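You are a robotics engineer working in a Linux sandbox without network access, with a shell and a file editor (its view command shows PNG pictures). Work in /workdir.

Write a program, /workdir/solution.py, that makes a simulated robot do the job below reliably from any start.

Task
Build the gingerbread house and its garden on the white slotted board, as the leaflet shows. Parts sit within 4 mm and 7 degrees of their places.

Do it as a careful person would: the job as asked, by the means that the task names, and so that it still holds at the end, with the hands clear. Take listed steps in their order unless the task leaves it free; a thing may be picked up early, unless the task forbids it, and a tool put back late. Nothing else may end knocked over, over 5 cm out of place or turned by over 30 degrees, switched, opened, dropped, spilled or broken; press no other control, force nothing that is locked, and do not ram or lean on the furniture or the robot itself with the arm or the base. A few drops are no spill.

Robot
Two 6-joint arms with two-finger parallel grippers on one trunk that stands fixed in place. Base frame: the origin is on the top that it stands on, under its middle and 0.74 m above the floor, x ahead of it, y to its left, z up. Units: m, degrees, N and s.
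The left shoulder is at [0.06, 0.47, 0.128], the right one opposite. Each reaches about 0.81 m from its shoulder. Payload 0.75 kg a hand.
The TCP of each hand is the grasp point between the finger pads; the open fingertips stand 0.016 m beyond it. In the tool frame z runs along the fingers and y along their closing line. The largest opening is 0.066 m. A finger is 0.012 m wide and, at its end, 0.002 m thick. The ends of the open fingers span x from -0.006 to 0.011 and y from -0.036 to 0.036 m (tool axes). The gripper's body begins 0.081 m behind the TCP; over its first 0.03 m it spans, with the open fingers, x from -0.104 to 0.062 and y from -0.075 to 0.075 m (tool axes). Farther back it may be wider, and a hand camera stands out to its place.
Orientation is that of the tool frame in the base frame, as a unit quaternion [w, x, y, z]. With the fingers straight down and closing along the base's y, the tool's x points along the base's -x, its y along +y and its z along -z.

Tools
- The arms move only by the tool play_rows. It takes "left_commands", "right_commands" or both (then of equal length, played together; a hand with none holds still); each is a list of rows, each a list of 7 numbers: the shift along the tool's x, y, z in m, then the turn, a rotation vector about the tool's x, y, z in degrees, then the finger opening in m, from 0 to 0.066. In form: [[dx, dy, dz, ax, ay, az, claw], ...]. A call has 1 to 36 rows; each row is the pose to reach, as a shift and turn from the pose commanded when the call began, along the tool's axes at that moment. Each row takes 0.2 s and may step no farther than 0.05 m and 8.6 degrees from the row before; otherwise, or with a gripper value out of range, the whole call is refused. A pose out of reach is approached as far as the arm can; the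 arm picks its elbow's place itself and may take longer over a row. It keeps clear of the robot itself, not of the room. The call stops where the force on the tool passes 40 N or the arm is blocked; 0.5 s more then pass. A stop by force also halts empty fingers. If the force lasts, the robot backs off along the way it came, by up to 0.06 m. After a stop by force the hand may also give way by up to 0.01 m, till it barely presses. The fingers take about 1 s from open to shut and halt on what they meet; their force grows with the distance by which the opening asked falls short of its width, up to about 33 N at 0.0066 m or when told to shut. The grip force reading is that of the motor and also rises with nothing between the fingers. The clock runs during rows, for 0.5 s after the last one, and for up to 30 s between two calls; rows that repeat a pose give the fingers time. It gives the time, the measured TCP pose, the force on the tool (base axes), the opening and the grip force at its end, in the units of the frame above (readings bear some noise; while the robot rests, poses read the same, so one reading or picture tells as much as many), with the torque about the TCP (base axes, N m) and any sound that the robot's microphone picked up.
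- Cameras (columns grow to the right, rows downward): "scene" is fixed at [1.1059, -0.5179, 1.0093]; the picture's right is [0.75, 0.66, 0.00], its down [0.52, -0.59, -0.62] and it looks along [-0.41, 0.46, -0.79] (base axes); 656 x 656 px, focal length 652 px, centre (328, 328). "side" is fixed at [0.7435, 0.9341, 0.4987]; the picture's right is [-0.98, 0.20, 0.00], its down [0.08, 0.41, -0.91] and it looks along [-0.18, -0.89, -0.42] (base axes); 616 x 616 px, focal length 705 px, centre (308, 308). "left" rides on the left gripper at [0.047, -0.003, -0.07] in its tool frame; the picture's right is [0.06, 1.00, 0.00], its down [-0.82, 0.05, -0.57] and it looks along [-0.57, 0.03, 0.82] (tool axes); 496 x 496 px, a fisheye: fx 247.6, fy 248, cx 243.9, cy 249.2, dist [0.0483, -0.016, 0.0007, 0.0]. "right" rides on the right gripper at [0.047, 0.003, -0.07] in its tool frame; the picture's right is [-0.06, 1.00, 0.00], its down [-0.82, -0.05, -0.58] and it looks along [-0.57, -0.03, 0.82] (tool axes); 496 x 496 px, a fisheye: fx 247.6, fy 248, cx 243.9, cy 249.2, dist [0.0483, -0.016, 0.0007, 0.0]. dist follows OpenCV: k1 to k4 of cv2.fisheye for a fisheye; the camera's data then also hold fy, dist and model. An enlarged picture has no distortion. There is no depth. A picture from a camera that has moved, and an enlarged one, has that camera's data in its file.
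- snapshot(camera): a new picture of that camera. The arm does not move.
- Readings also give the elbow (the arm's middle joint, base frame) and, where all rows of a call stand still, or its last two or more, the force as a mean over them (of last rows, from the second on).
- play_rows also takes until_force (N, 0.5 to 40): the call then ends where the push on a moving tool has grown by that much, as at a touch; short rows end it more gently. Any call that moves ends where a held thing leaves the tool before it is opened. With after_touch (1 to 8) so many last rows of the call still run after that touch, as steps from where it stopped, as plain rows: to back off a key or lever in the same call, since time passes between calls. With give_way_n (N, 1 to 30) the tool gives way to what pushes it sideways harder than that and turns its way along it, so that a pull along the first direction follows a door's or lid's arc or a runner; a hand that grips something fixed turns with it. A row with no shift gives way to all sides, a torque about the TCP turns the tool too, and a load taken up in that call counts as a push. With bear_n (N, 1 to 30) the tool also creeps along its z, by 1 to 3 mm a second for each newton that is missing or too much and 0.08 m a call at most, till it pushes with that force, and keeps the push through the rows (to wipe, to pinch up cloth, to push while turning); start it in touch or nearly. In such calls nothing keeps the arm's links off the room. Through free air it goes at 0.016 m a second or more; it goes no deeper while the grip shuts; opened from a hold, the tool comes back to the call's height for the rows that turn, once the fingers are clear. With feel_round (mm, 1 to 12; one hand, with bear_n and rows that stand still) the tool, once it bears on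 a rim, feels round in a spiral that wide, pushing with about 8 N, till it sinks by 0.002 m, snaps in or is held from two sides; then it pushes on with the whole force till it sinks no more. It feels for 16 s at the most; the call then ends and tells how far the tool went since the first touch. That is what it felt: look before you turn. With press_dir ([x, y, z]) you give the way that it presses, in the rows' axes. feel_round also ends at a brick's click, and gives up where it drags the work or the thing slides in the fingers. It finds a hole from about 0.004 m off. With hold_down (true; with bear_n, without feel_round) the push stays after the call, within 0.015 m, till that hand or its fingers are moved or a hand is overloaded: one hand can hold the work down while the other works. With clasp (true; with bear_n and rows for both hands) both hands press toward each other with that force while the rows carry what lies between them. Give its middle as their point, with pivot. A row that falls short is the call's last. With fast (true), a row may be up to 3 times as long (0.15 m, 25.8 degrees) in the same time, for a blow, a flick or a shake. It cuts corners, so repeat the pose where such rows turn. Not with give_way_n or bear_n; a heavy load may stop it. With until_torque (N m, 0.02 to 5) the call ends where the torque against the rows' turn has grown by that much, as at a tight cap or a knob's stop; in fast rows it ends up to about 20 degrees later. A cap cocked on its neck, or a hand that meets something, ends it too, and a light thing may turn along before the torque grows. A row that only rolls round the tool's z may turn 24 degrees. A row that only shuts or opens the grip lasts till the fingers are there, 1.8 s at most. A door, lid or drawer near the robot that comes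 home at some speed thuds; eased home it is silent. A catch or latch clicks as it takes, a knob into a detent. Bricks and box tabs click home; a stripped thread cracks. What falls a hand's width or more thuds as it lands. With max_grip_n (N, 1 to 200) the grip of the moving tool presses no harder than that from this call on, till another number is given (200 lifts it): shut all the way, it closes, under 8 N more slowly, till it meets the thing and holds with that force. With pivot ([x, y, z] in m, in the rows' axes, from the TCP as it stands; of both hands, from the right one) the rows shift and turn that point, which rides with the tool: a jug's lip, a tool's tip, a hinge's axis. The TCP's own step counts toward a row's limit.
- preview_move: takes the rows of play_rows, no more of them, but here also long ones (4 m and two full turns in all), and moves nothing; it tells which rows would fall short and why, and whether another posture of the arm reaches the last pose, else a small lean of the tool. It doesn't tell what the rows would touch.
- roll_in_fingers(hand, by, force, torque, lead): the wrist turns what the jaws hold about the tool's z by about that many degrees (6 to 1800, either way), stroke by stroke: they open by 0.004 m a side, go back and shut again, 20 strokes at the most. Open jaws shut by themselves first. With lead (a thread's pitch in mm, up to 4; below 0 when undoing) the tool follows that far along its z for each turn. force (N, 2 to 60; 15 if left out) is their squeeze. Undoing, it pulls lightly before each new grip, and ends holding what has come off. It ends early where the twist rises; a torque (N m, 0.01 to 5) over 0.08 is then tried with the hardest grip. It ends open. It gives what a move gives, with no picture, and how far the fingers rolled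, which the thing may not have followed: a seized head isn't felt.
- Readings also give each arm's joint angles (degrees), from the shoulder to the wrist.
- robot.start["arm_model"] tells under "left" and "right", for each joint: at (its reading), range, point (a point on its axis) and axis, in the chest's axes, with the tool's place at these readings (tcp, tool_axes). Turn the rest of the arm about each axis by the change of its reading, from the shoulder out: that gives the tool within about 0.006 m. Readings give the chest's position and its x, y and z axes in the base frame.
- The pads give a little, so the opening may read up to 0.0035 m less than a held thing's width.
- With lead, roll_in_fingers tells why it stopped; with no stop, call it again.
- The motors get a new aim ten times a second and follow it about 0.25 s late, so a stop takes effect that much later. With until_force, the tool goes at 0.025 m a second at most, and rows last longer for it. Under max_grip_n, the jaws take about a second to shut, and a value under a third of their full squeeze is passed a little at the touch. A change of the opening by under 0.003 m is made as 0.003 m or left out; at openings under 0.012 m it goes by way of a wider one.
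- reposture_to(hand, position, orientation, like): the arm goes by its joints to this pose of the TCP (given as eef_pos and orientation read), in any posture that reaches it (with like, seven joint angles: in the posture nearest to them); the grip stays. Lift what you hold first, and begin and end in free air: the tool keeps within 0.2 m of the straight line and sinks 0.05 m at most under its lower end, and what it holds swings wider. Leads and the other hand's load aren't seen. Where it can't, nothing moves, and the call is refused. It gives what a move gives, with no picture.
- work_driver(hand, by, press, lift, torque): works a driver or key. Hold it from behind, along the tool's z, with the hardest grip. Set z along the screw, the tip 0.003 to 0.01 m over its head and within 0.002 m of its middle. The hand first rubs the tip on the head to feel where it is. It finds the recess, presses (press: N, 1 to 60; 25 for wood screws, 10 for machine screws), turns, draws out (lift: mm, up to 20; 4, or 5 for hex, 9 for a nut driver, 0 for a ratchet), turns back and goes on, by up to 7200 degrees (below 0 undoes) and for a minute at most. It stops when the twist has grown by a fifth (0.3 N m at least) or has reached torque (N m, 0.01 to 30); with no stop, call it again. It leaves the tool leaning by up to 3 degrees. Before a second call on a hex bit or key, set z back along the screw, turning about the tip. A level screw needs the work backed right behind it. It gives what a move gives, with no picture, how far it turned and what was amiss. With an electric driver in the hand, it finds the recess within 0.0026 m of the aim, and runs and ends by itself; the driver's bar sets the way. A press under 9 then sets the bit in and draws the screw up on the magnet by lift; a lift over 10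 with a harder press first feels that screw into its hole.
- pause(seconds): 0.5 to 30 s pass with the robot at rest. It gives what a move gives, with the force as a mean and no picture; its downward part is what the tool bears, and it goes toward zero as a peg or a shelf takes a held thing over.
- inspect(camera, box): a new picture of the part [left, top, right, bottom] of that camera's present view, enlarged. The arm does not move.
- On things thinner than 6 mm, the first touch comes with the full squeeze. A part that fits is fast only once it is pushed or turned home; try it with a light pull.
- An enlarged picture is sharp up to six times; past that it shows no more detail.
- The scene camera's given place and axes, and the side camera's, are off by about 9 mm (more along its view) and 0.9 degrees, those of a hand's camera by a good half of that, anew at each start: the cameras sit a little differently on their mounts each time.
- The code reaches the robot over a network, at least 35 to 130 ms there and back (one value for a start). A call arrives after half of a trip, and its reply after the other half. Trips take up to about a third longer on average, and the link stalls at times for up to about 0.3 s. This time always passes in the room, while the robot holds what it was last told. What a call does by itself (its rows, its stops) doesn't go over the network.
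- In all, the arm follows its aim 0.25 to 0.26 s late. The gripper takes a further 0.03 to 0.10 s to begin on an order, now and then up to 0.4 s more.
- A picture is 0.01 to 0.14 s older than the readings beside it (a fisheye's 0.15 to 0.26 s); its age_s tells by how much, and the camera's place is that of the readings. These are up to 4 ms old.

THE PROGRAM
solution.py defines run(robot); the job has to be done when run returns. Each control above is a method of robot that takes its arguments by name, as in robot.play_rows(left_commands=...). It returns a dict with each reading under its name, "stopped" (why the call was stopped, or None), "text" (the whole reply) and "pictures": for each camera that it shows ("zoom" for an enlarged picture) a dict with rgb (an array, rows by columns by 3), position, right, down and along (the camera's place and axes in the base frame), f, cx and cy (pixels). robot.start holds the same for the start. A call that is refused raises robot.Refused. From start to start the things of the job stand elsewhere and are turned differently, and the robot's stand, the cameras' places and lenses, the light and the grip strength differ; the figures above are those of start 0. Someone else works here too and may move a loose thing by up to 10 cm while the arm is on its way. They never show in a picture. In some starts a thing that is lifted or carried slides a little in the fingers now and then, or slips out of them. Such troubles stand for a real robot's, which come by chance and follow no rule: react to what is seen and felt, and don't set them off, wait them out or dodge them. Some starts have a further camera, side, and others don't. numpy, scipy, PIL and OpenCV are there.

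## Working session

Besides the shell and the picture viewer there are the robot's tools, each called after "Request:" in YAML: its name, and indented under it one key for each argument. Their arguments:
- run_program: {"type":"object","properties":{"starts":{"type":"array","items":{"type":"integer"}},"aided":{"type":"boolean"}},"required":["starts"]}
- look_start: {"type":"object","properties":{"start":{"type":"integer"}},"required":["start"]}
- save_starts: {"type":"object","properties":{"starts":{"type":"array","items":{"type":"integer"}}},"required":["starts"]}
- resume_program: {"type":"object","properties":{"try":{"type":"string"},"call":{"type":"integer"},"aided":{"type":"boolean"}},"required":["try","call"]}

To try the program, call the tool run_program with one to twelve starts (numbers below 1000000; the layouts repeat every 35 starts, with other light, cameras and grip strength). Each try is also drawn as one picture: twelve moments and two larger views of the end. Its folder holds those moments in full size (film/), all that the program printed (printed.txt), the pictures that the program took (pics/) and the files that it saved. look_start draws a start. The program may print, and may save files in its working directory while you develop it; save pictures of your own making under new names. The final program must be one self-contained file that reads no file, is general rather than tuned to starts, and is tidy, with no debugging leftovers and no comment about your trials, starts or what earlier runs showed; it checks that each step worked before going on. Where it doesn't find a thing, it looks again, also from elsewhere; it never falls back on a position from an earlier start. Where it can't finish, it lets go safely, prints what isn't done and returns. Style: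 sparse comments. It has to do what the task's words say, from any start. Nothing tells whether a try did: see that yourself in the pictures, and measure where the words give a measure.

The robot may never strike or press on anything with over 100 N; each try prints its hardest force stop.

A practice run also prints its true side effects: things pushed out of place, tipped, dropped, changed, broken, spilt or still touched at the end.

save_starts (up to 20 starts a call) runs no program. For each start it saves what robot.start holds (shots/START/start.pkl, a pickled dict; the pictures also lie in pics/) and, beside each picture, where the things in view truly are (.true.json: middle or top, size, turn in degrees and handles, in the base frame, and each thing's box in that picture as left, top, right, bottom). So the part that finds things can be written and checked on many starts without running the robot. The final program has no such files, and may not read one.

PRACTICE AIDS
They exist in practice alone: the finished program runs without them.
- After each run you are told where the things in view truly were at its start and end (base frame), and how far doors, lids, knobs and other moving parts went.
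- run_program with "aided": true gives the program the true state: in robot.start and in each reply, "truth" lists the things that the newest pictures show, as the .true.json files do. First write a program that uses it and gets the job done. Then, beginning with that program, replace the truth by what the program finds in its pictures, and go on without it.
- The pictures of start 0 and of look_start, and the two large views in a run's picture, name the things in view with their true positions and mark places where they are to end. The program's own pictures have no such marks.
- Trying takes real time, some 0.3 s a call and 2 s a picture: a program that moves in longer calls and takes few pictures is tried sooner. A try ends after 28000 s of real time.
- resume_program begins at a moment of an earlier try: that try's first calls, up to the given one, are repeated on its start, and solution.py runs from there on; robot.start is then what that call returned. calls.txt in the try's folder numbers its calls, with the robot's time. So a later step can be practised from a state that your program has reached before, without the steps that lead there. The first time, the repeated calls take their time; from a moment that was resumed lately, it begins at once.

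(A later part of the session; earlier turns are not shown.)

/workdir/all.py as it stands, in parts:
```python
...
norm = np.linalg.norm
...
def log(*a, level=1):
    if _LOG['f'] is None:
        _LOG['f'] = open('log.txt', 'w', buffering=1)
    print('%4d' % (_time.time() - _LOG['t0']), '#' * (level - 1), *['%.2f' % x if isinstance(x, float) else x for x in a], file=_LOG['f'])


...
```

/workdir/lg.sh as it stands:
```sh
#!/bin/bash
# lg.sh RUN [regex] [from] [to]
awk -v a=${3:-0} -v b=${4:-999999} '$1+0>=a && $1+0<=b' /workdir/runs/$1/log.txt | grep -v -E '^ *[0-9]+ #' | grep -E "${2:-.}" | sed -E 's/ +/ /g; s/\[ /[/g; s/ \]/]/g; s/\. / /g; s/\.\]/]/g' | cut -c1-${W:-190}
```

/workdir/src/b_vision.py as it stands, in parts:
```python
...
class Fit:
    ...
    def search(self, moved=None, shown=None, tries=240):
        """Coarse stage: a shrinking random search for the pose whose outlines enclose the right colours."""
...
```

View /workdir/v/a.png

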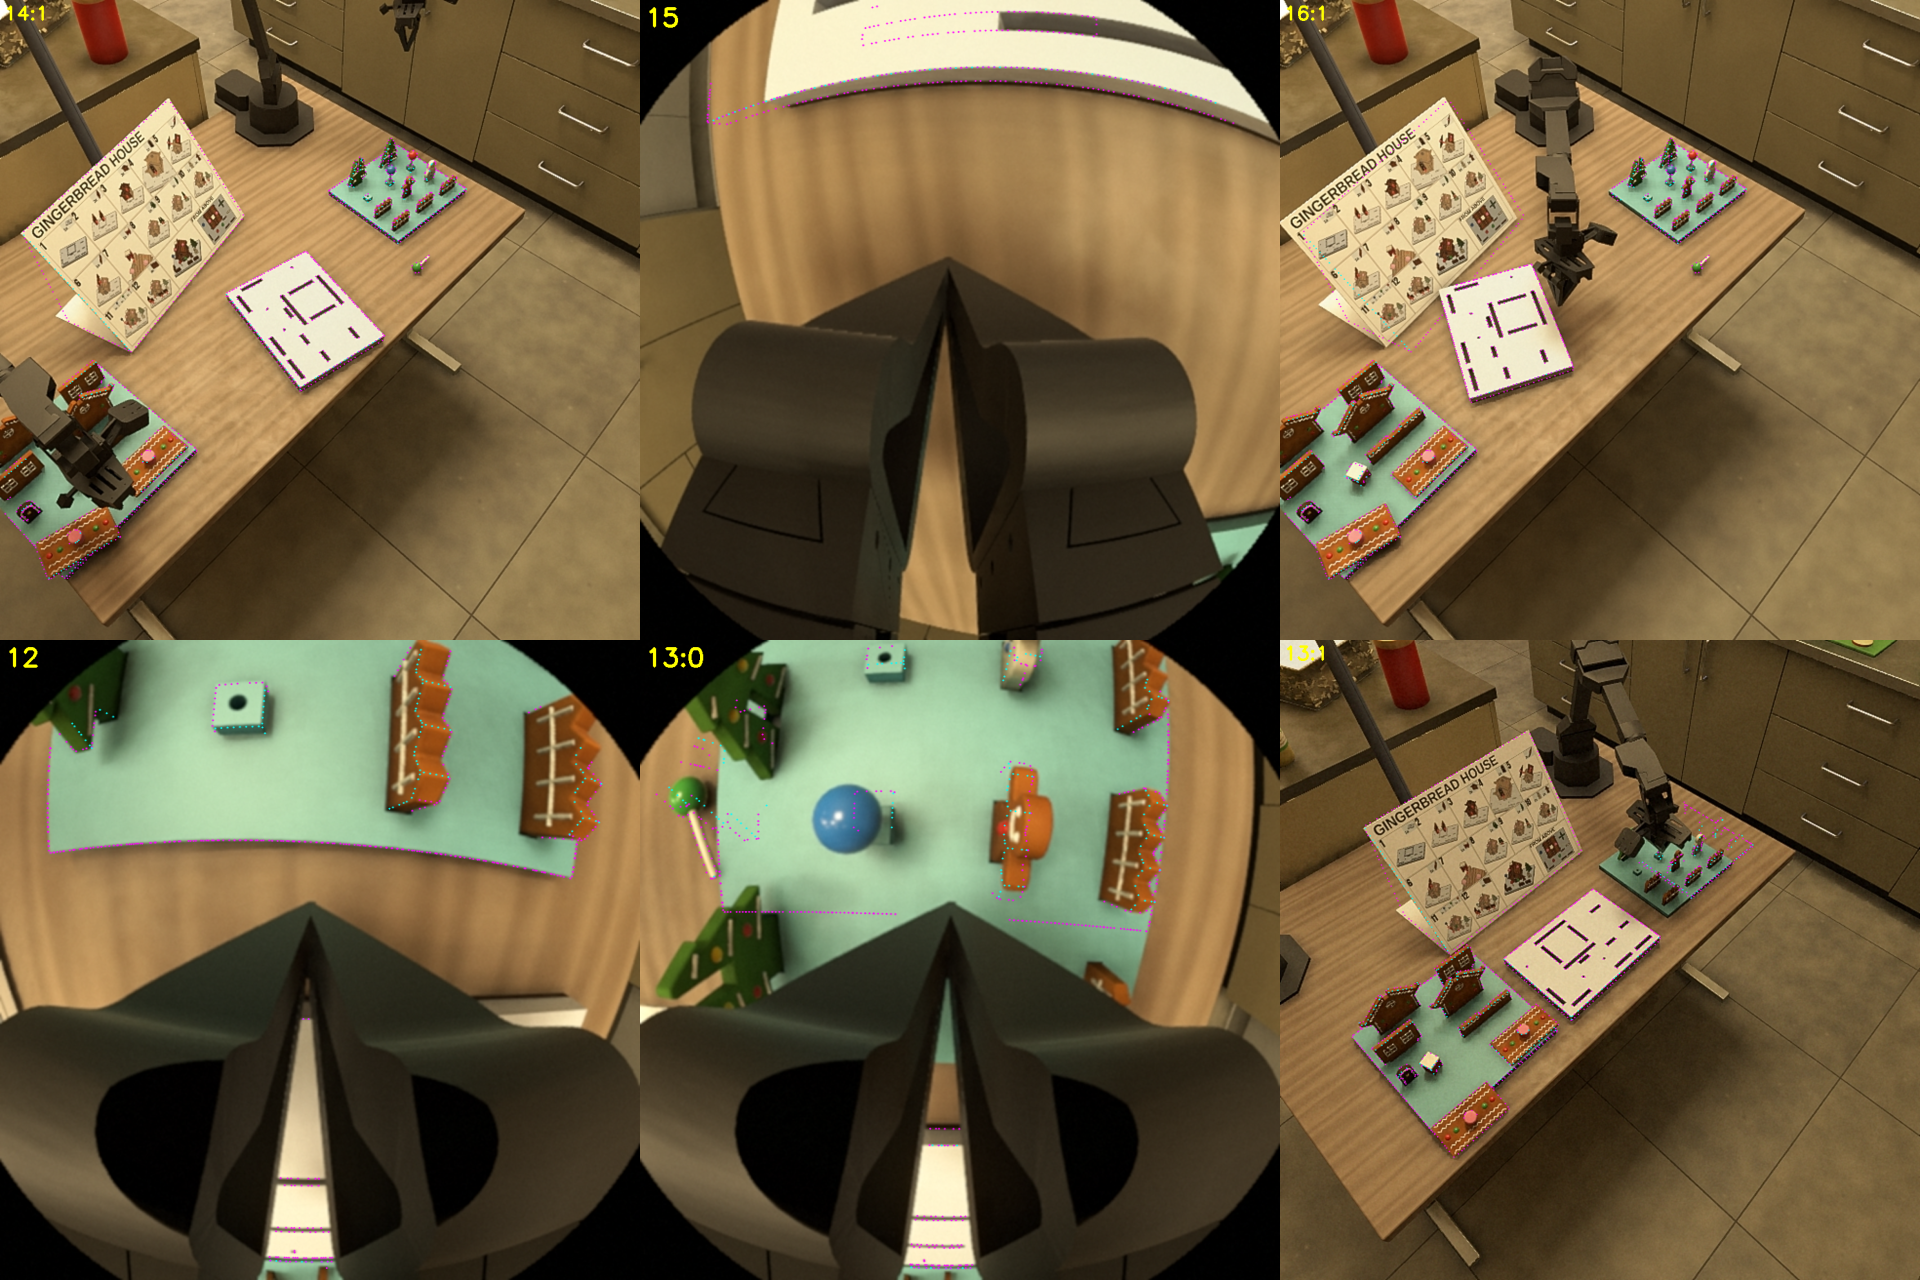

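```bash
cd /workdir && cat > t49.py <<'E'
import re,sys,glob,numpy as np
from scipy.spatial.transform import Rotation
rows=[]
def vec(s): return np.array(s.replace(',',' ').split(),float)
for f in sorted(glob.glob('runs/02[124]_*/log.txt')):
    cur=None
    for l in open(f):
        m=re.search(r"PUSH (\D+) \[(.*?)\] to \[(.*?)\] ([\d.]+) \('(\w+)', array\(\[(.*?)\]\), array\(\[(.*?)\]\), array\(\[(.*?)\]",l)
        if m:
            R=Rotation.from_rotvec(np.radians(vec(m[7]))).as_matrix()
            cur=dict(run=f[14:17],kind=m[1],cost=float(m[4]),arm=m[5][0],s=vec(m[8]),fw=np.degrees(np.arcsin(-R[0,2])),sd=np.degrees(np.arcsin(-R[1,2])),roll=np.degrees(np.arctan2(R[1,0],R[0,0])),yaw=vec(m[2])[5])
        m=re.search(r'pushed \[(.*?)\] \[(.*?)\] \[(.*?)\]',l)
        if m and cur: cur.update(t=vec(m[2]),F=vec(m[3]))
        m=re.search(r'observe hs.*\| (board|house rack|garden rack) ([\d.]+)/\d+ \[(.*?)\]',l)
        if m and cur and 't' in cur and m[1]==cur['kind']:
            a=np.radians(cur['yaw']); d=vec(m[3]); cur['d']=np.array([[np.cos(a),-np.sin(a)],[np.sin(a),np.cos(a)]])@d[:2]; cur['dy']=d[5]; cur['sh']=float(m[2]); rows.append(cur); cur=None
for r in rows:
    L=np.linalg.norm(r['s']); u=r['s']/L; n=np.array([-u[1],u[0]]); r['L']=L; r['tl']=r['t'][:2]@u-L; r['bl']=r['d']@u; r['lat']=r['t'][:2]@n; r['blat']=r['d']@n
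def st(name,R):
    if R: print(name,len(R),*['%s %.1f±%.1f'%(k,np.mean(v),np.std(v)) for k,v in (('tool loss',[r['tl'] for r in R]),('base loss',[r['bl'] for r in R]),('dz',[r['t'][2] for r in R]),('blat',[r['blat'] for r in R]),('yaw',[r['dy'] for r in R]))])
for kind in ('board','house rack','garden rack'):
    for short in (1,0):
        for flat in (1,0):
            st('%s short%d back%d'%(kind,short,flat),[r for r in rows if r['kind']==kind and (r['L']<50)==short and (45<abs(r['roll'])<135)==flat])
print('high')
for r in rows:
    if r['t'][2]>4.5 or r['tl']+r['bl']<-16: print(r['run'],r['kind'],r['arm'],'%.0f'%r['cost'],r['s'].round(),'fw %.0f sd %.0f roll %.0f'%(r['fw'],r['sd'],r['roll']),'dz',r['t'][2],'loss %.0f %.0f'%(r['tl'],r['bl']),r['F'])
E
python3 t49.py; sed -n '/^class Fit/,$p' src/b_vision.py
```

```text
board short1 back1 46 tool loss -4.5±5.2 base loss -2.4±3.0 dz 2.6±2.3 blat -0.1±2.1 yaw -0.0±1.0
board short1 back0 14 tool loss -6.4±3.4 base loss -1.2±3.4 dz 1.1±2.7 blat 1.2±3.7 yaw -0.4±1.0
board short0 back1 86 tool loss -8.9±3.2 base loss -1.5±2.3 dz 0.9±1.3 blat 1.7±5.3 yaw 0.3±2.0
board short0 back0 31 tool loss -8.7±2.0 base loss 0.4±3.8 dz 0.2±2.1 blat 5.7±10.2 yaw 0.3±2.3
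house rack short1 back1 3 tool loss -2.6±0.9 base loss -2.8±2.3 dz 3.8±2.2 blat -0.3±1.0 yaw 0.5±0.4
house rack short1 back0 2 tool loss -0.7±0.3 base loss 0.0±0.9 dz 0.6±0.6 blat -1.9±0.1 yaw 0.8±0.1
house rack short0 back1 19 tool loss -8.3±3.3 base loss -3.7±4.0 dz 1.7±2.5 blat 6.7±5.4 yaw 1.4±1.3
house rack short0 back0 36 tool loss -5.8±2.4 base loss -0.2±1.3 dz 0.9±1.2 blat 1.7±2.8 yaw 0.1±0.8
garden rack short1 back0 2 tool loss 1.3±0.5 base loss -3.7±0.2 dz 1.3±0.4 blat -0.4±0.2 yaw 0.0±0.4
garden rack short0 back1 44 tool loss -1.8±1.7 base loss -4.6±1.5 dz 0.6±1.0 blat -1.8±3.7 yaw 0.2±0.9
garden rack short0 back0 13 tool loss -1.0±2.3 base loss -5.3±6.0 dz 0.9±1.4 blat -3.0±4.0 yaw -0.0±0.9
high
185 board r 6 [-29.   8.] fw -25 sd -29 roll 166 dz 7.8 loss -10 -10 [17.6  5.8 -0.1]
185 board r 6 [-16.   3.] fw -25 sd -15 roll 172 dz 4.69 loss -5 -4 [17.7  5.1 -0.7]
185 board r 3 [27. -9.] fw 14 sd -0 roll 90 dz 1.7 loss -20 -2 [-17.3 -14.2   3.7]
187 house rack r 4 [ -44. -176.] fw 0 sd 32 roll 90 dz 6.68 loss -13 -14 [ 8.7 12.3  0.1]
193 board r 7 [-36. -94.] fw -25 sd 29 roll -166 dz 7.71 loss -5 -14 [ 6.7 14.1 -0.8]
193 board r 3 [-19. -11.] fw -12 sd -17 roll 90 dz 4.61 loss -1 -7 [14.7  8.2 -0.4]
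199 house rack r 4 [ -32. -108.] fw 0 sd 32 roll 90 dz 5.31 loss -13 -8 [ 8.8 10.9  0.3]
199 board r 6 [ -27. -136.] fw -25 sd 15 roll -172 dz 4.52 loss -8 -7 [ 6.3 13.9 -0.4]
201 board r 5 [-34.  15.] fw -12 sd -31 roll -90 dz 4.72 loss -6 -3 [14.5  2.1 -0.7]
205 board r 3 [-54.  -2.] fw -12 sd -31 roll 90 dz 6.07 loss -3 -6 [15.8  6.3  0.3]
206 board r 7 [-20.   9.] fw -12 sd -44 roll 90 dz 6.01 loss -8 -11 [16.3  6.8 -1.3]
206 board r 6 [-18.   8.] fw -12 sd -44 roll -90 dz 5.88 loss -9 -9 [16.3  9.1 -2.3]
206 board r 7 [-17.   8.] fw -12 sd -44 roll -90 dz 5.11 loss -9 -8 [17.   9.7 -2.2]
206 board r 7 [-16.   8.] fw -12 sd -44 roll -90 dz 5.4 loss -7 -9 [16.5  7.7 -2.7]
206 board r 8 [-15.   7.] fw -12 sd -44 roll -90 dz 5.32 loss -7 -9 [18.  10.7 -1.8]
207 board r 4 [-37. -60.] fw -25 sd 0 roll 180 dz 4.61 loss -5 -4 [ 9.9 10.8 -0.2]
207 board l 8 [-5. 73.] fw -0 sd -17 roll -90 dz 4.67 loss -12 -4 [  3.5 -15.8   1.4]
207 board l 7 [-20.  15.] fw -12 sd 17 roll 90 dz 5.59 loss -0 -3 [19.1 -6.4  0.5]
207 board l 5 [-15.   9.] fw -12 sd -0 roll -90 dz 4.66 loss 1 -2 [17.7 -5.2 -0.5]
207 board r 7 [-1. 88.] fw 45 sd -12 roll -90 dz -0.55 loss -19 1 [ -5.4 -12.9   2.6]
207 board l 2 [   0. -118.] fw 14 sd 17 roll 90 dz 1.29 loss -18 0 [-13.   18.4   1.4]
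207 board l 2 [-13. -24.] fw 14 sd 16 roll -90 dz 0.63 loss -21 -2 [-9.2 17.2  3.8]
208 board l 7 [-39.  25.] fw -12 sd 31 roll 90 dz 4.99 loss 1 -3 [16.9 -4.5 -1. ]
209 garden rack l 1 [  8. 102.] fw 14 sd 0 roll -180 dz 4.93 loss 4 -22 [ 4.2 -5.8 -0.1]
209 board r 2 [-29.   4.] fw -12 sd -17 roll 90 dz 8.5 loss -7 -6 [13.1  3.8  0. ]
209 board r 2 [-17.   4.] fw -12 sd -17 roll 90 dz 4.95 loss -5 -3 [16.5  7.2 -0.6]
210 house rack r 6 [ -60. -169.] fw -12 sd 17 roll 90 dz 6.59 loss -16 -14 [ 8.1 11.2  1.7]
210 house rack r 4 [-36. -21.] fw -12 sd -0 roll -90 dz 6.17 loss -1 -5 [17.   2.6 -1. ]
210 board l 7 [-35. 120.] fw 0 sd -45 roll -90 dz 1.89 loss -8 -12 [  5.8 -15.3  -1.7]
210 board l 2 [ 2. 26.] fw -0 sd -17 roll -90 dz 7.62 loss -12 -4 [  8.8 -16.2  -1.4]
238 house rack r 4 [ -44. -131.] fw -0 sd 17 roll 90 dz 5.35 loss -13 -5 [ 9.8 12.  -0.9]
class Fit:
    """Moves the free bodies so that the edges of the shown ones match the pictures.

    free maps each body to the covariance of its pose about its pivot.
    """

    def __init__(self, views, shown, free, blockers, spacing=4.):
        self.views, self.shown, self.blockers, self.spacing = views, shown, blockers, spacing
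        self.free = list(free)
        self.start, self.turned = [body.rel for body in free], [np.eye(4) for _ in free]
        self.root = np.zeros((6 * len(free),) * 2)
        for i, cov in enumerate(free.values()):
            values, axes = np.linalg.eigh(cov)
            self.root[6 * i:6 * i + 6, 6 * i:6 * i + 6] = axes * np.sqrt(np.maximum(values, 0))
        self.root = self.root[:, norm(self.root, axis=0) > 1e-5]
        self.x = np.zeros(self.root.shape[1])
        self.cov = np.eye(len(self.x))
        self.tally = {}
        self.sample()

    def sample(self):
        self.sets = [(view, body, rows) for view in self.views for body in self.shown
                     for rows in [view.edges(body, self.blockers, self.spacing)] if len(rows)]

    def set(self, x, chosen=slice(None)):
        self.x = self.x.copy()
        self.x[chosen] = x
        for body, rel, v, turned in zip(self.free, self.start, (self.root @ self.x).reshape(-1, 6), self.turned):
            body.rel = rel @ about(body.pivot, from_twist(v)) @ turned

    def linear(self):
        """Pixels, outward normals, pixel Jacobians and pixels per mm of all samples."""
        out = []
        for view, body, rows in self.sets:
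            T = body.T
            p = apply(T, rows[:, :3])
            u = view.project(p[:, None] + np.r_[np.zeros((1, 3)), np.eye(3) * .05])
            u, dp = u[:, 0], (u[:, 1:] - u[:, :1]).transpose(0, 2, 1) * 20
            t = unit(np.einsum('nij,nj->ni', dp, rows[:, 3:6] @ T[:3, :3].T))
            n = t[:, ::-1] * [1, -1]
            n *= np.where(np.einsum('ni,nij,nj->n', n, dp, rows[:, 6:9] @ T[:3, :3].T) < 0, -1, 1)[:, None]
            J = np.zeros((len(p), 2, len(self.root)))
            for i, node in enumerate(self.free):
                sign = (node in body.line()) - (node in view.camera.line())
                if sign:
                    N = node.T
                    d = dp @ N[:3, :3] * sign
                    J[..., 6 * i:6 * i + 3] = d
                    J[..., 6 * i + 3:6 * i + 6] = np.cross((apply(inv(N), p) - node.pivot)[:, None], d)
            out.append((u, n, J @ self.root, norm(dp, axis=(1, 2)) / 1.41))
        return [np.concatenate(part) for part in zip(*out)]

    def groups(self, shown):
        """Indices of the outline samples of each view and colour."""
        found, first = {}, 0
        for view, body, rows in self.sets:
            for colour in np.unique(rows[:, 9]).astype(int) if body in shown else ():
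                index = first + np.flatnonzero((rows[:, 9] == colour) & (rows[:, 10] > 0))
                found[view, colour] = np.r_[found.get((view, colour), index[:0]), index]
            first += len(rows)
        return {key: index for key, index in found.items() if len(index)}

    def search(self, moved=None, shown=None, tries=240):
        """Coarse stage: a shrinking random search for the pose whose outlines enclose the right colours."""
        rng = np.random.default_rng(len(self.x))
        chosen = np.flatnonzero(np.abs(self.root[np.repeat([b in (moved or self.free) for b in self.free], 6)]).sum(0))
        block = np.ix_(chosen, chosen)
        mean, cov, one = self.x[chosen], self.cov[block], np.eye(len(chosen))
        for stage in range(15):
            if stage % 4 == 0:
                if stage:
                    self.set(mean, chosen)
                    self.sample()
                base, groups = mean, self.groups(shown or self.shown)
                if not groups:
                    return self
                u, n, J, _ = self.linear()
                stride = 1 + sum(map(len, groups.values())) // 260
                groups, J = {key: index[::stride] for key, index in groups.items()}, J[..., chosen]
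                Jn = np.einsum('ni,nid->nd', n, J)[np.concatenate(list(groups.values()))]
            width = np.sqrt(np.mean(np.sum(Jn @ cov * Jn, 1)))
            if width < (.7 if stage else 1.5):
                break
            blur = int(2 ** np.clip(np.round(np.log2(width * .3)), 0, 3))
            x = mean + rng.standard_normal((tries, len(mean))) @ np.linalg.cholesky(cov + 1e-9 * one).T
            x[0] = mean
            score = -.4 * np.sum(x * x, 1)
            for (view, colour), index in groups.items():
                w = u[index] + np.einsum('nid,kd->kni', J[index], x - base, optimize=True)
                image, d = view.colour(colour, blur), n[index] * blur * 1.6
                score += (lookup(image, w - d) - lookup(image, w + d)).sum(1) * stride
            best = x[np.argsort(-score)[:tries // 10]]
            weights = np.linspace(1, .1, len(best))
            step = best - mean
            mean = np.average(best, 0, weights)
            cov = .25 * cov + .6 * np.cov(best.T, aweights=weights).reshape(cov.shape) + .1 * step.T @ step / len(best)
        if stage:
            self.set(mean, chosen)
            self.cov[block] = np.linalg.inv(np.linalg.inv(9 * cov + 1e-9 * one) + one)
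            self.sample()
        return self

    def aim(self, part, doubt):
        """Turns a lollipop about its ball until its stick lies on a bar, which may be lighter or darker than its ground."""
        a, b = np.meshgrid(*[np.arange(-.5, .5, .018)] * 2)
        turns = about((0, 0, STICK), turn(0, a.ravel()) @ turn(1, b.ravel()))
        poses, ball = part.T @ turns, apply(part.T, (0, 0, STICK))
        axis = apply(poses, np.outer(np.linspace(2.5, STICK - BALL, 14), UP))
        score = -2 * (a * a + b * b).ravel() / doubt ** 2
        for view in self.views:
            eye = view.camera.T[:3, 3]
            sight = unit(axis - eye)
            side = unit(np.cross(sight, poses[:, None, :3, 2]))
            onward = np.cross(sight[:, :1], side[:, :1])

            def step(points, way):
                u = view.project(points[:, :, None] + way[:, :, None] * [[1.5], [3.6]])
                change = norm(np.diff(lookup(view.tone, u), axis=2)[:, :, 0], axis=-1)
                return change / (change + 12)

            seen = view.inside(view.project(axis)) & (norm(np.cross(sight, ball - eye), axis=-1) > BALL + 1)
            seen[seen] = ~view.hidden(axis[seen], [body for body in self.blockers if body is not part])
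            bar = np.minimum(step(axis, side), step(axis, -side)) - .3
            bar[:, :1] += 3 * (step(axis[:, :1], onward) - .4)
            score += np.sum(bar * seen, 1)
        log('   aim', score.max(), np.degrees([a.ravel()[score.argmax()], b.ravel()[score.argmax()]]), level=2)  #D
        i = self.free.index(part)
        self.turned[i] = self.turned[i] @ turns[score.argmax()]
        self.set(self.x)
        self.sample()

    def refine(self, rounds=5):
        """Fine stage: pairs each sample with a nearby colour step and solves for the poses."""
        reach = np.arange(-7, 8.)
        for k in range(rounds):
            if not self.sets:
                return self
            if k == 2:
                self.sample()
                if not self.sets:
                    return self
            u, n, J, scale = self.linear()
            J = np.einsum('ni,nid->nd', n, J)
            w = u[:, None] + reach[:, None] * n[:, None]
            side = (n[:, ::-1] * [1, -1])[:, None]
            profile, first = np.zeros(w.shape[:2] + (3,), np.float32), 0
            for view, _, rows in self.sets:
                i = slice(first, first + len(rows))
                profile[i] = sum(lookup(view.tone, w[i] + s * side[i]) for s in (-1, 0, 1)) / 3
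                first += len(rows)
            slope = norm(profile[:, 2:] - profile[:, :-2], axis=2)
            a, b, c = slope[:, :-2], slope[:, 1:-1], slope[:, 2:]
            offset = reach[2:-2] + np.clip(.5 * (a - c) / np.minimum(a - 2 * b + c, -1e-6), -.5, .5)
            strength = np.where((b > a) & (b >= c) & (b > 7), b / (b + 25), 0)
            outline = np.zeros(len(u), bool)
            for (view, colour), index in self.groups(self.shown).items():
                like = lookup(view.colour(colour), w[index])
                strength[index] *= np.clip(.45 + like[:, :-4] - .7 * like[:, 4:], .12, 1.2)
                outline[index] = True
            noise = np.hypot(.45, .15 * scale) * np.where(outline, 1, 1.6)
            width = np.hypot(noise * 1.6, np.sqrt(np.sum(J @ self.cov * J, 1)) + 2 * .4 ** k)
            merit = strength / (1 + (offset / width[:, None]) ** 2) ** 1.5
            pick = merit.argmax(1)
            r, sure = offset[np.arange(len(u)), pick], strength[np.arange(len(u)), pick]
            # Blur swells or shrinks each outline a little, so that its size tells little about its distance.
            owner = np.repeat(np.arange(len(self.sets)), [len(rows) for _, _, rows in self.sets])
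            J = np.c_[J, SWELL * np.eye(len(self.sets))[owner] * outline[:, None]]
            x = start = np.r_[self.x, np.zeros(len(self.sets))]
            for j in range(4):
                miss = (r - J @ (x - start)) / np.hypot(noise * 1.5, width * .5 ** j)
                weight = np.minimum(sure * 2, 1) / (1 + miss ** 2) ** 2 / noise ** 2 * self.spacing / 12
                information = J.T * weight @ J + np.eye(len(x))
                x = np.linalg.solve(information, J.T * weight @ (r + J @ start))
            hit = (sure > .1) & (np.abs(r - J @ (x - start)) < 2 * noise)
            self.cov = np.linalg.inv(information)[:len(self.x), :len(self.x)]
            self.set(x[:len(self.x)])
        self.tally, first = {}, 0
        for view, body, rows in self.sets:
            i = slice(first, first + len(rows))
            self.tally[view, body] = np.sum(np.c_[outline, hit & outline, hit * np.minimum(sure * 3, 1) - .3][i], 0)
            first += len(rows)
        self.residual = u, n, r, hit  #D
        return self

    def count(self, bodies, views=None):
        """The outline samples in view, those of them that were found, and the support by all edges."""
        return sum((self.tally.get((view, body), 0) for view in views or self.views for body in bodies), np.zeros(3))

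    def seen(self, *bodies, views=None):
        return self.count(bodies, views)[0]

    def share(self, *bodies, views=None):
        """The part of these bodies' visible outlines that was found in the pictures."""
        return self.count(bodies, views)[1] / (self.seen(*bodies, views=views) + 3)

    def agreement(self, *bodies):
        """Like share, but the picture that agrees least counts as much as all together."""
        shares = [self.share(*bodies, views=[v]) for v in self.views if self.seen(*bodies, views=[v]) > 25]
        return (self.share(*bodies) + min(shares + [self.share(*bodies)])) / 2

    def covariance(self, body):
        root = self.root[6 * self.free.index(body):][:6]
        return root @ self.cov @ root.T

    def undo(self):
        for body, rel in zip(self.free, self.start):
            body.rel = rel
```

```bash
cd /workdir && W=230 ./lg.sh 024_start208 'observe|centred|creep|CENTRE' 2590 2650; W=230 ./lg.sh 024_start204 'observe|centred|creep|CENTRE' 1876 1912;  W=200 ./lg.sh 024_start238 'observe|STOPPED|TROUBLE|FETCH|gripped|find|seek|RESULT|audit' 690 800; W=200 ./lg.sh 024_start205 'observe|route|TROUBLE|FETCH|ASIDE|RESULT' 1500 1620
```

```text
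2596 observe hhs share 0.82 3373 | roof 0.77/420 [3.9 0.5 -0 0.2 0.1 -0.1] | roof 0.66/322 [1.3 0.7 0 0 -0.3 -0.1] rec 161
2596 CENTRE [3.9 0.5 -0 0.2 0.1 -0.1] left 4.02 [-36.5 -28 -100.2]
2603 observe h share 0.79 734 | roof 0.66/113 [0.2 -0 -0 -0.1 0.1 -0] rec 162
2603 creep [4.1 0.5 -0.1 0.1 0.1 -0.1]
2609 centred [-0.4 0.2 2.5 -0.2 0.2 0.1] 23.20
2615 observe h share 0.80 734 | roof 0.62/110 [-5.7 0.4 0.1 0.1 -0 -0] rec 163
2615 creep [-5.7 0.4 0.1 0.1 -0 -0]
2618 centred [0.9 -1.1 0.9 -0.1 0.2 -0] 22.00
2622 observe h share 0.78 771 | roof 0.65/150 [-2.2 0.5 0 0.2 -0.1 0] rec 164
2622 creep [-2.2 0.5 0 0.2 -0.1 0]
2627 centred [1.8 0.7 1.3 0 0.5 -0] 22.30
2640 observe h share 0.84 461 rec 165
1877 observe hhs share 0.76 3079 | roof 0.67/413 [-0.4 0.7 -0.2 -0.1 -0.2 0] | roof 0.75/253 [-4.7 1.1 -0 0.5 0.1 -0.1] rec 115
1877 CENTRE [-4.7 1.1 -0 0.5 0.1 -0.1] right 1.00 [-0 0 -105]
1884 observe h share 0.82 837 | roof 0.83/150 [0.5 -0.2 0.1 -0.6 0.1 0.1] rec 116
1884 creep [-4.3 0.8 0 -0.1 0.3 0]
1888 centred [1.7 -0 -1 0.2 0.1 -0.1] 22.00
1892 observe h share 0.82 819 | roof 0.83/153 [-2.4 0.9 0.2 -0.5 0.2 0] rec 117
1892 creep [-2.4 0.9 0.2 -0.5 0.2 0]
1895 centred [0.6 -0.1 0.7 -0 0 0.2] 22.00
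1900 observe h share 0.82 821 | roof 0.84/156 [-1.7 0.9 0.3 -0.5 0.1 0.1] rec 118
1900 creep [-1.7 0.9 0.3 -0.5 0.1 0.1]
1904 centred [1.7 0 0.4 -0.2 0.4 0] 22.00
1912 CENTRE [-4.9 0.7 -0.2 -0.1 -0.2 0] left 1.00 [0 0 75]
 703 observe hs share 0.89 1501 | roof 0.86/300 [-0.6 -1.2 0.8 0.2 0.8 0.2] rec 42
 703 RESULT roof [-0.6 -0.6 -0.6 0.1 1.1 0.2] 0
 704 FETCH roof inf 6.01 [0 0 15] tilt 50.00
 713 observe h share 0.98 582 | roof 0.97/153 [2.5 -1.5 0.8 -0 0.2 0.3] rec 43
 717 gripped 19.80 20.40 [-0.3 -0.6 1.7 -0.3 0.1 -0.2]
 720 STOPPED t: 480.1
 720 TROUBLE step Interrupted('stopped in row 5 (right hand): the held thing left the tool; the commanded pose is now the measured one') call 242 at ['step', 'fetch', 'set_aside', 'pick', 'carry', 'mo
 727 observe s share 0.89 1162 rec 44
 732 observe ssss share 0.90 5530 rec 45
 738 observe h share 0.89 758 rec 46
 743 observe h share 0.83 617 rec 47
 748 find roof 1.34 [590.8 -337.9 14.5 -0.7 0.1 -35.6] 0.73
 748 seek [592.81 -337.32 62.29] [] rec 48
 758 FETCH roof inf 6.35 [0 0 15] tilt 50.00
 767 observe h share 0.93 318 | roof 0.90/164 [-0.1 0.2 0.2 0.9 -0.1 -0] rec 49
 776 gripped 19.60 19.30 [0.2 -1.3 1.1 0.2 0 0.2]
 789 observe hs share 0.95 664 | roof 0.90/329 [-0.3 -0 -0.3 1.7 -0.7 0.4] rec 50
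1519 observe h share 0.84 464 | red lollipop 0.91/77 [1.2 0.7 -0.1 0.4 -1.4 0.1] rec 95
1544 observe hs share 0.85 1018 | red lollipop 0.80/94 [0.7 2 0.2 2.1 0.2 -0.3] rec 96
1564 observe hs share 0.82 1173 | red lollipop 0.60/100 [0.3 -1.2 -0.9 -0 0.4 0.1] rec 97
1565 FETCH red lollipop 6.58 inf [1.73 -0 50.5] tilt 60.00
1565 TROUBLE step Interrupted('no free way') call 516 at ['step', 'fetch', 'pick', 'travel', 'route']
1582 observe s share 0.85 1038 rec 98
1588 observe ssss share 0.89 5352 rec 99
1589 FETCH red lollipop 6.85 inf [1.73 -0 50.5] tilt 60.00
1597 observe h share 0.93 367 | red lollipop 0.97/85 [0.3 -0.2 0.3 0.2 1.1 -0] rec 100
```

```bash
cd /workdir && ls && wc -l src/* && cat build.py
```

```text
all.py
armdata.pkl
build.py
colours.npy
cpinfo.py
cps
crop.py
dev.py
e1.py
e2.py
e3.py
e4.py
ed.py
endv.py
feas.py
fric.pkl
geo1
geo2
geo3
handeye.pkl
lagfit.py
lf.sh
lg.sh
lib0.py
log.txt
map.py
mock.py
mont.py
p.py
pics
rect.py
rect2.py
rect3.py
runs
shots
show.py
sim.py
simall.sh
solution.py
src
src_bak1
src_bak2
src_bak3
src_bak4
src_bak5
src_bak6
src_bak7
start0
t1.py
t10.py
t11.py
t12.py
t13.py
t14.py
t15.py
t16.py
t17.py
t18.py
t19.py
t2.py
t20.py
t21.py
t22.py
t23.py
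t24.py
t25.py
t26.py
t27.py
t28.py
t29.py
t3.py
t30.py
t31.py
t32.py
t33.py
t34.py
t35.py
t36.py
t37.py
t38.py
t39.py
t4.py
t40.py
t41.py
t42.py
t43.py
t44.py
t45.py
t46.py
t47.py
t48.py
t49.py
t5.py
t6.py
t7.py
t8.py
t9.py
top.py
truth.py
v
world0.pkl
world10.pkl
world3.pkl
world7.pkl
x1.py
x2.py
x3.py
x4.py
x5.py
   345 src/a_geom.py
   360 src/b_vision.py
   144 src/c_find.py
   268 src/d_arm.py
   185 src/e_plan.py
   353 src/f_world.py
   335 src/g_hands.py
   189 src/h_push.py
   271 src/i_job.py
    93 src/z_debug.txt
  2543 total
"""build.py [final | tail.py]: writes solution.py"""
import glob,sys,re
src=''.join(open(f).read() for f in sorted(glob.glob('/workdir/src/[a-y]_*.py')))
if sys.argv[1:]==['final']:
    src=''.join(l[4:-5]+'\n' if l.endswith('  #I\n') else l for l in src.splitlines(True) if not l.rstrip().endswith('#D'))
else:
    src+=open('/workdir/src/z_debug.txt').read()
    for f in sys.argv[1:]: src+='\n\n'+open(f).read()
compile(src,'solution.py','exec')
open('/workdir/solution.py','w').write(src)
print(len(src.splitlines()),'lines')
```

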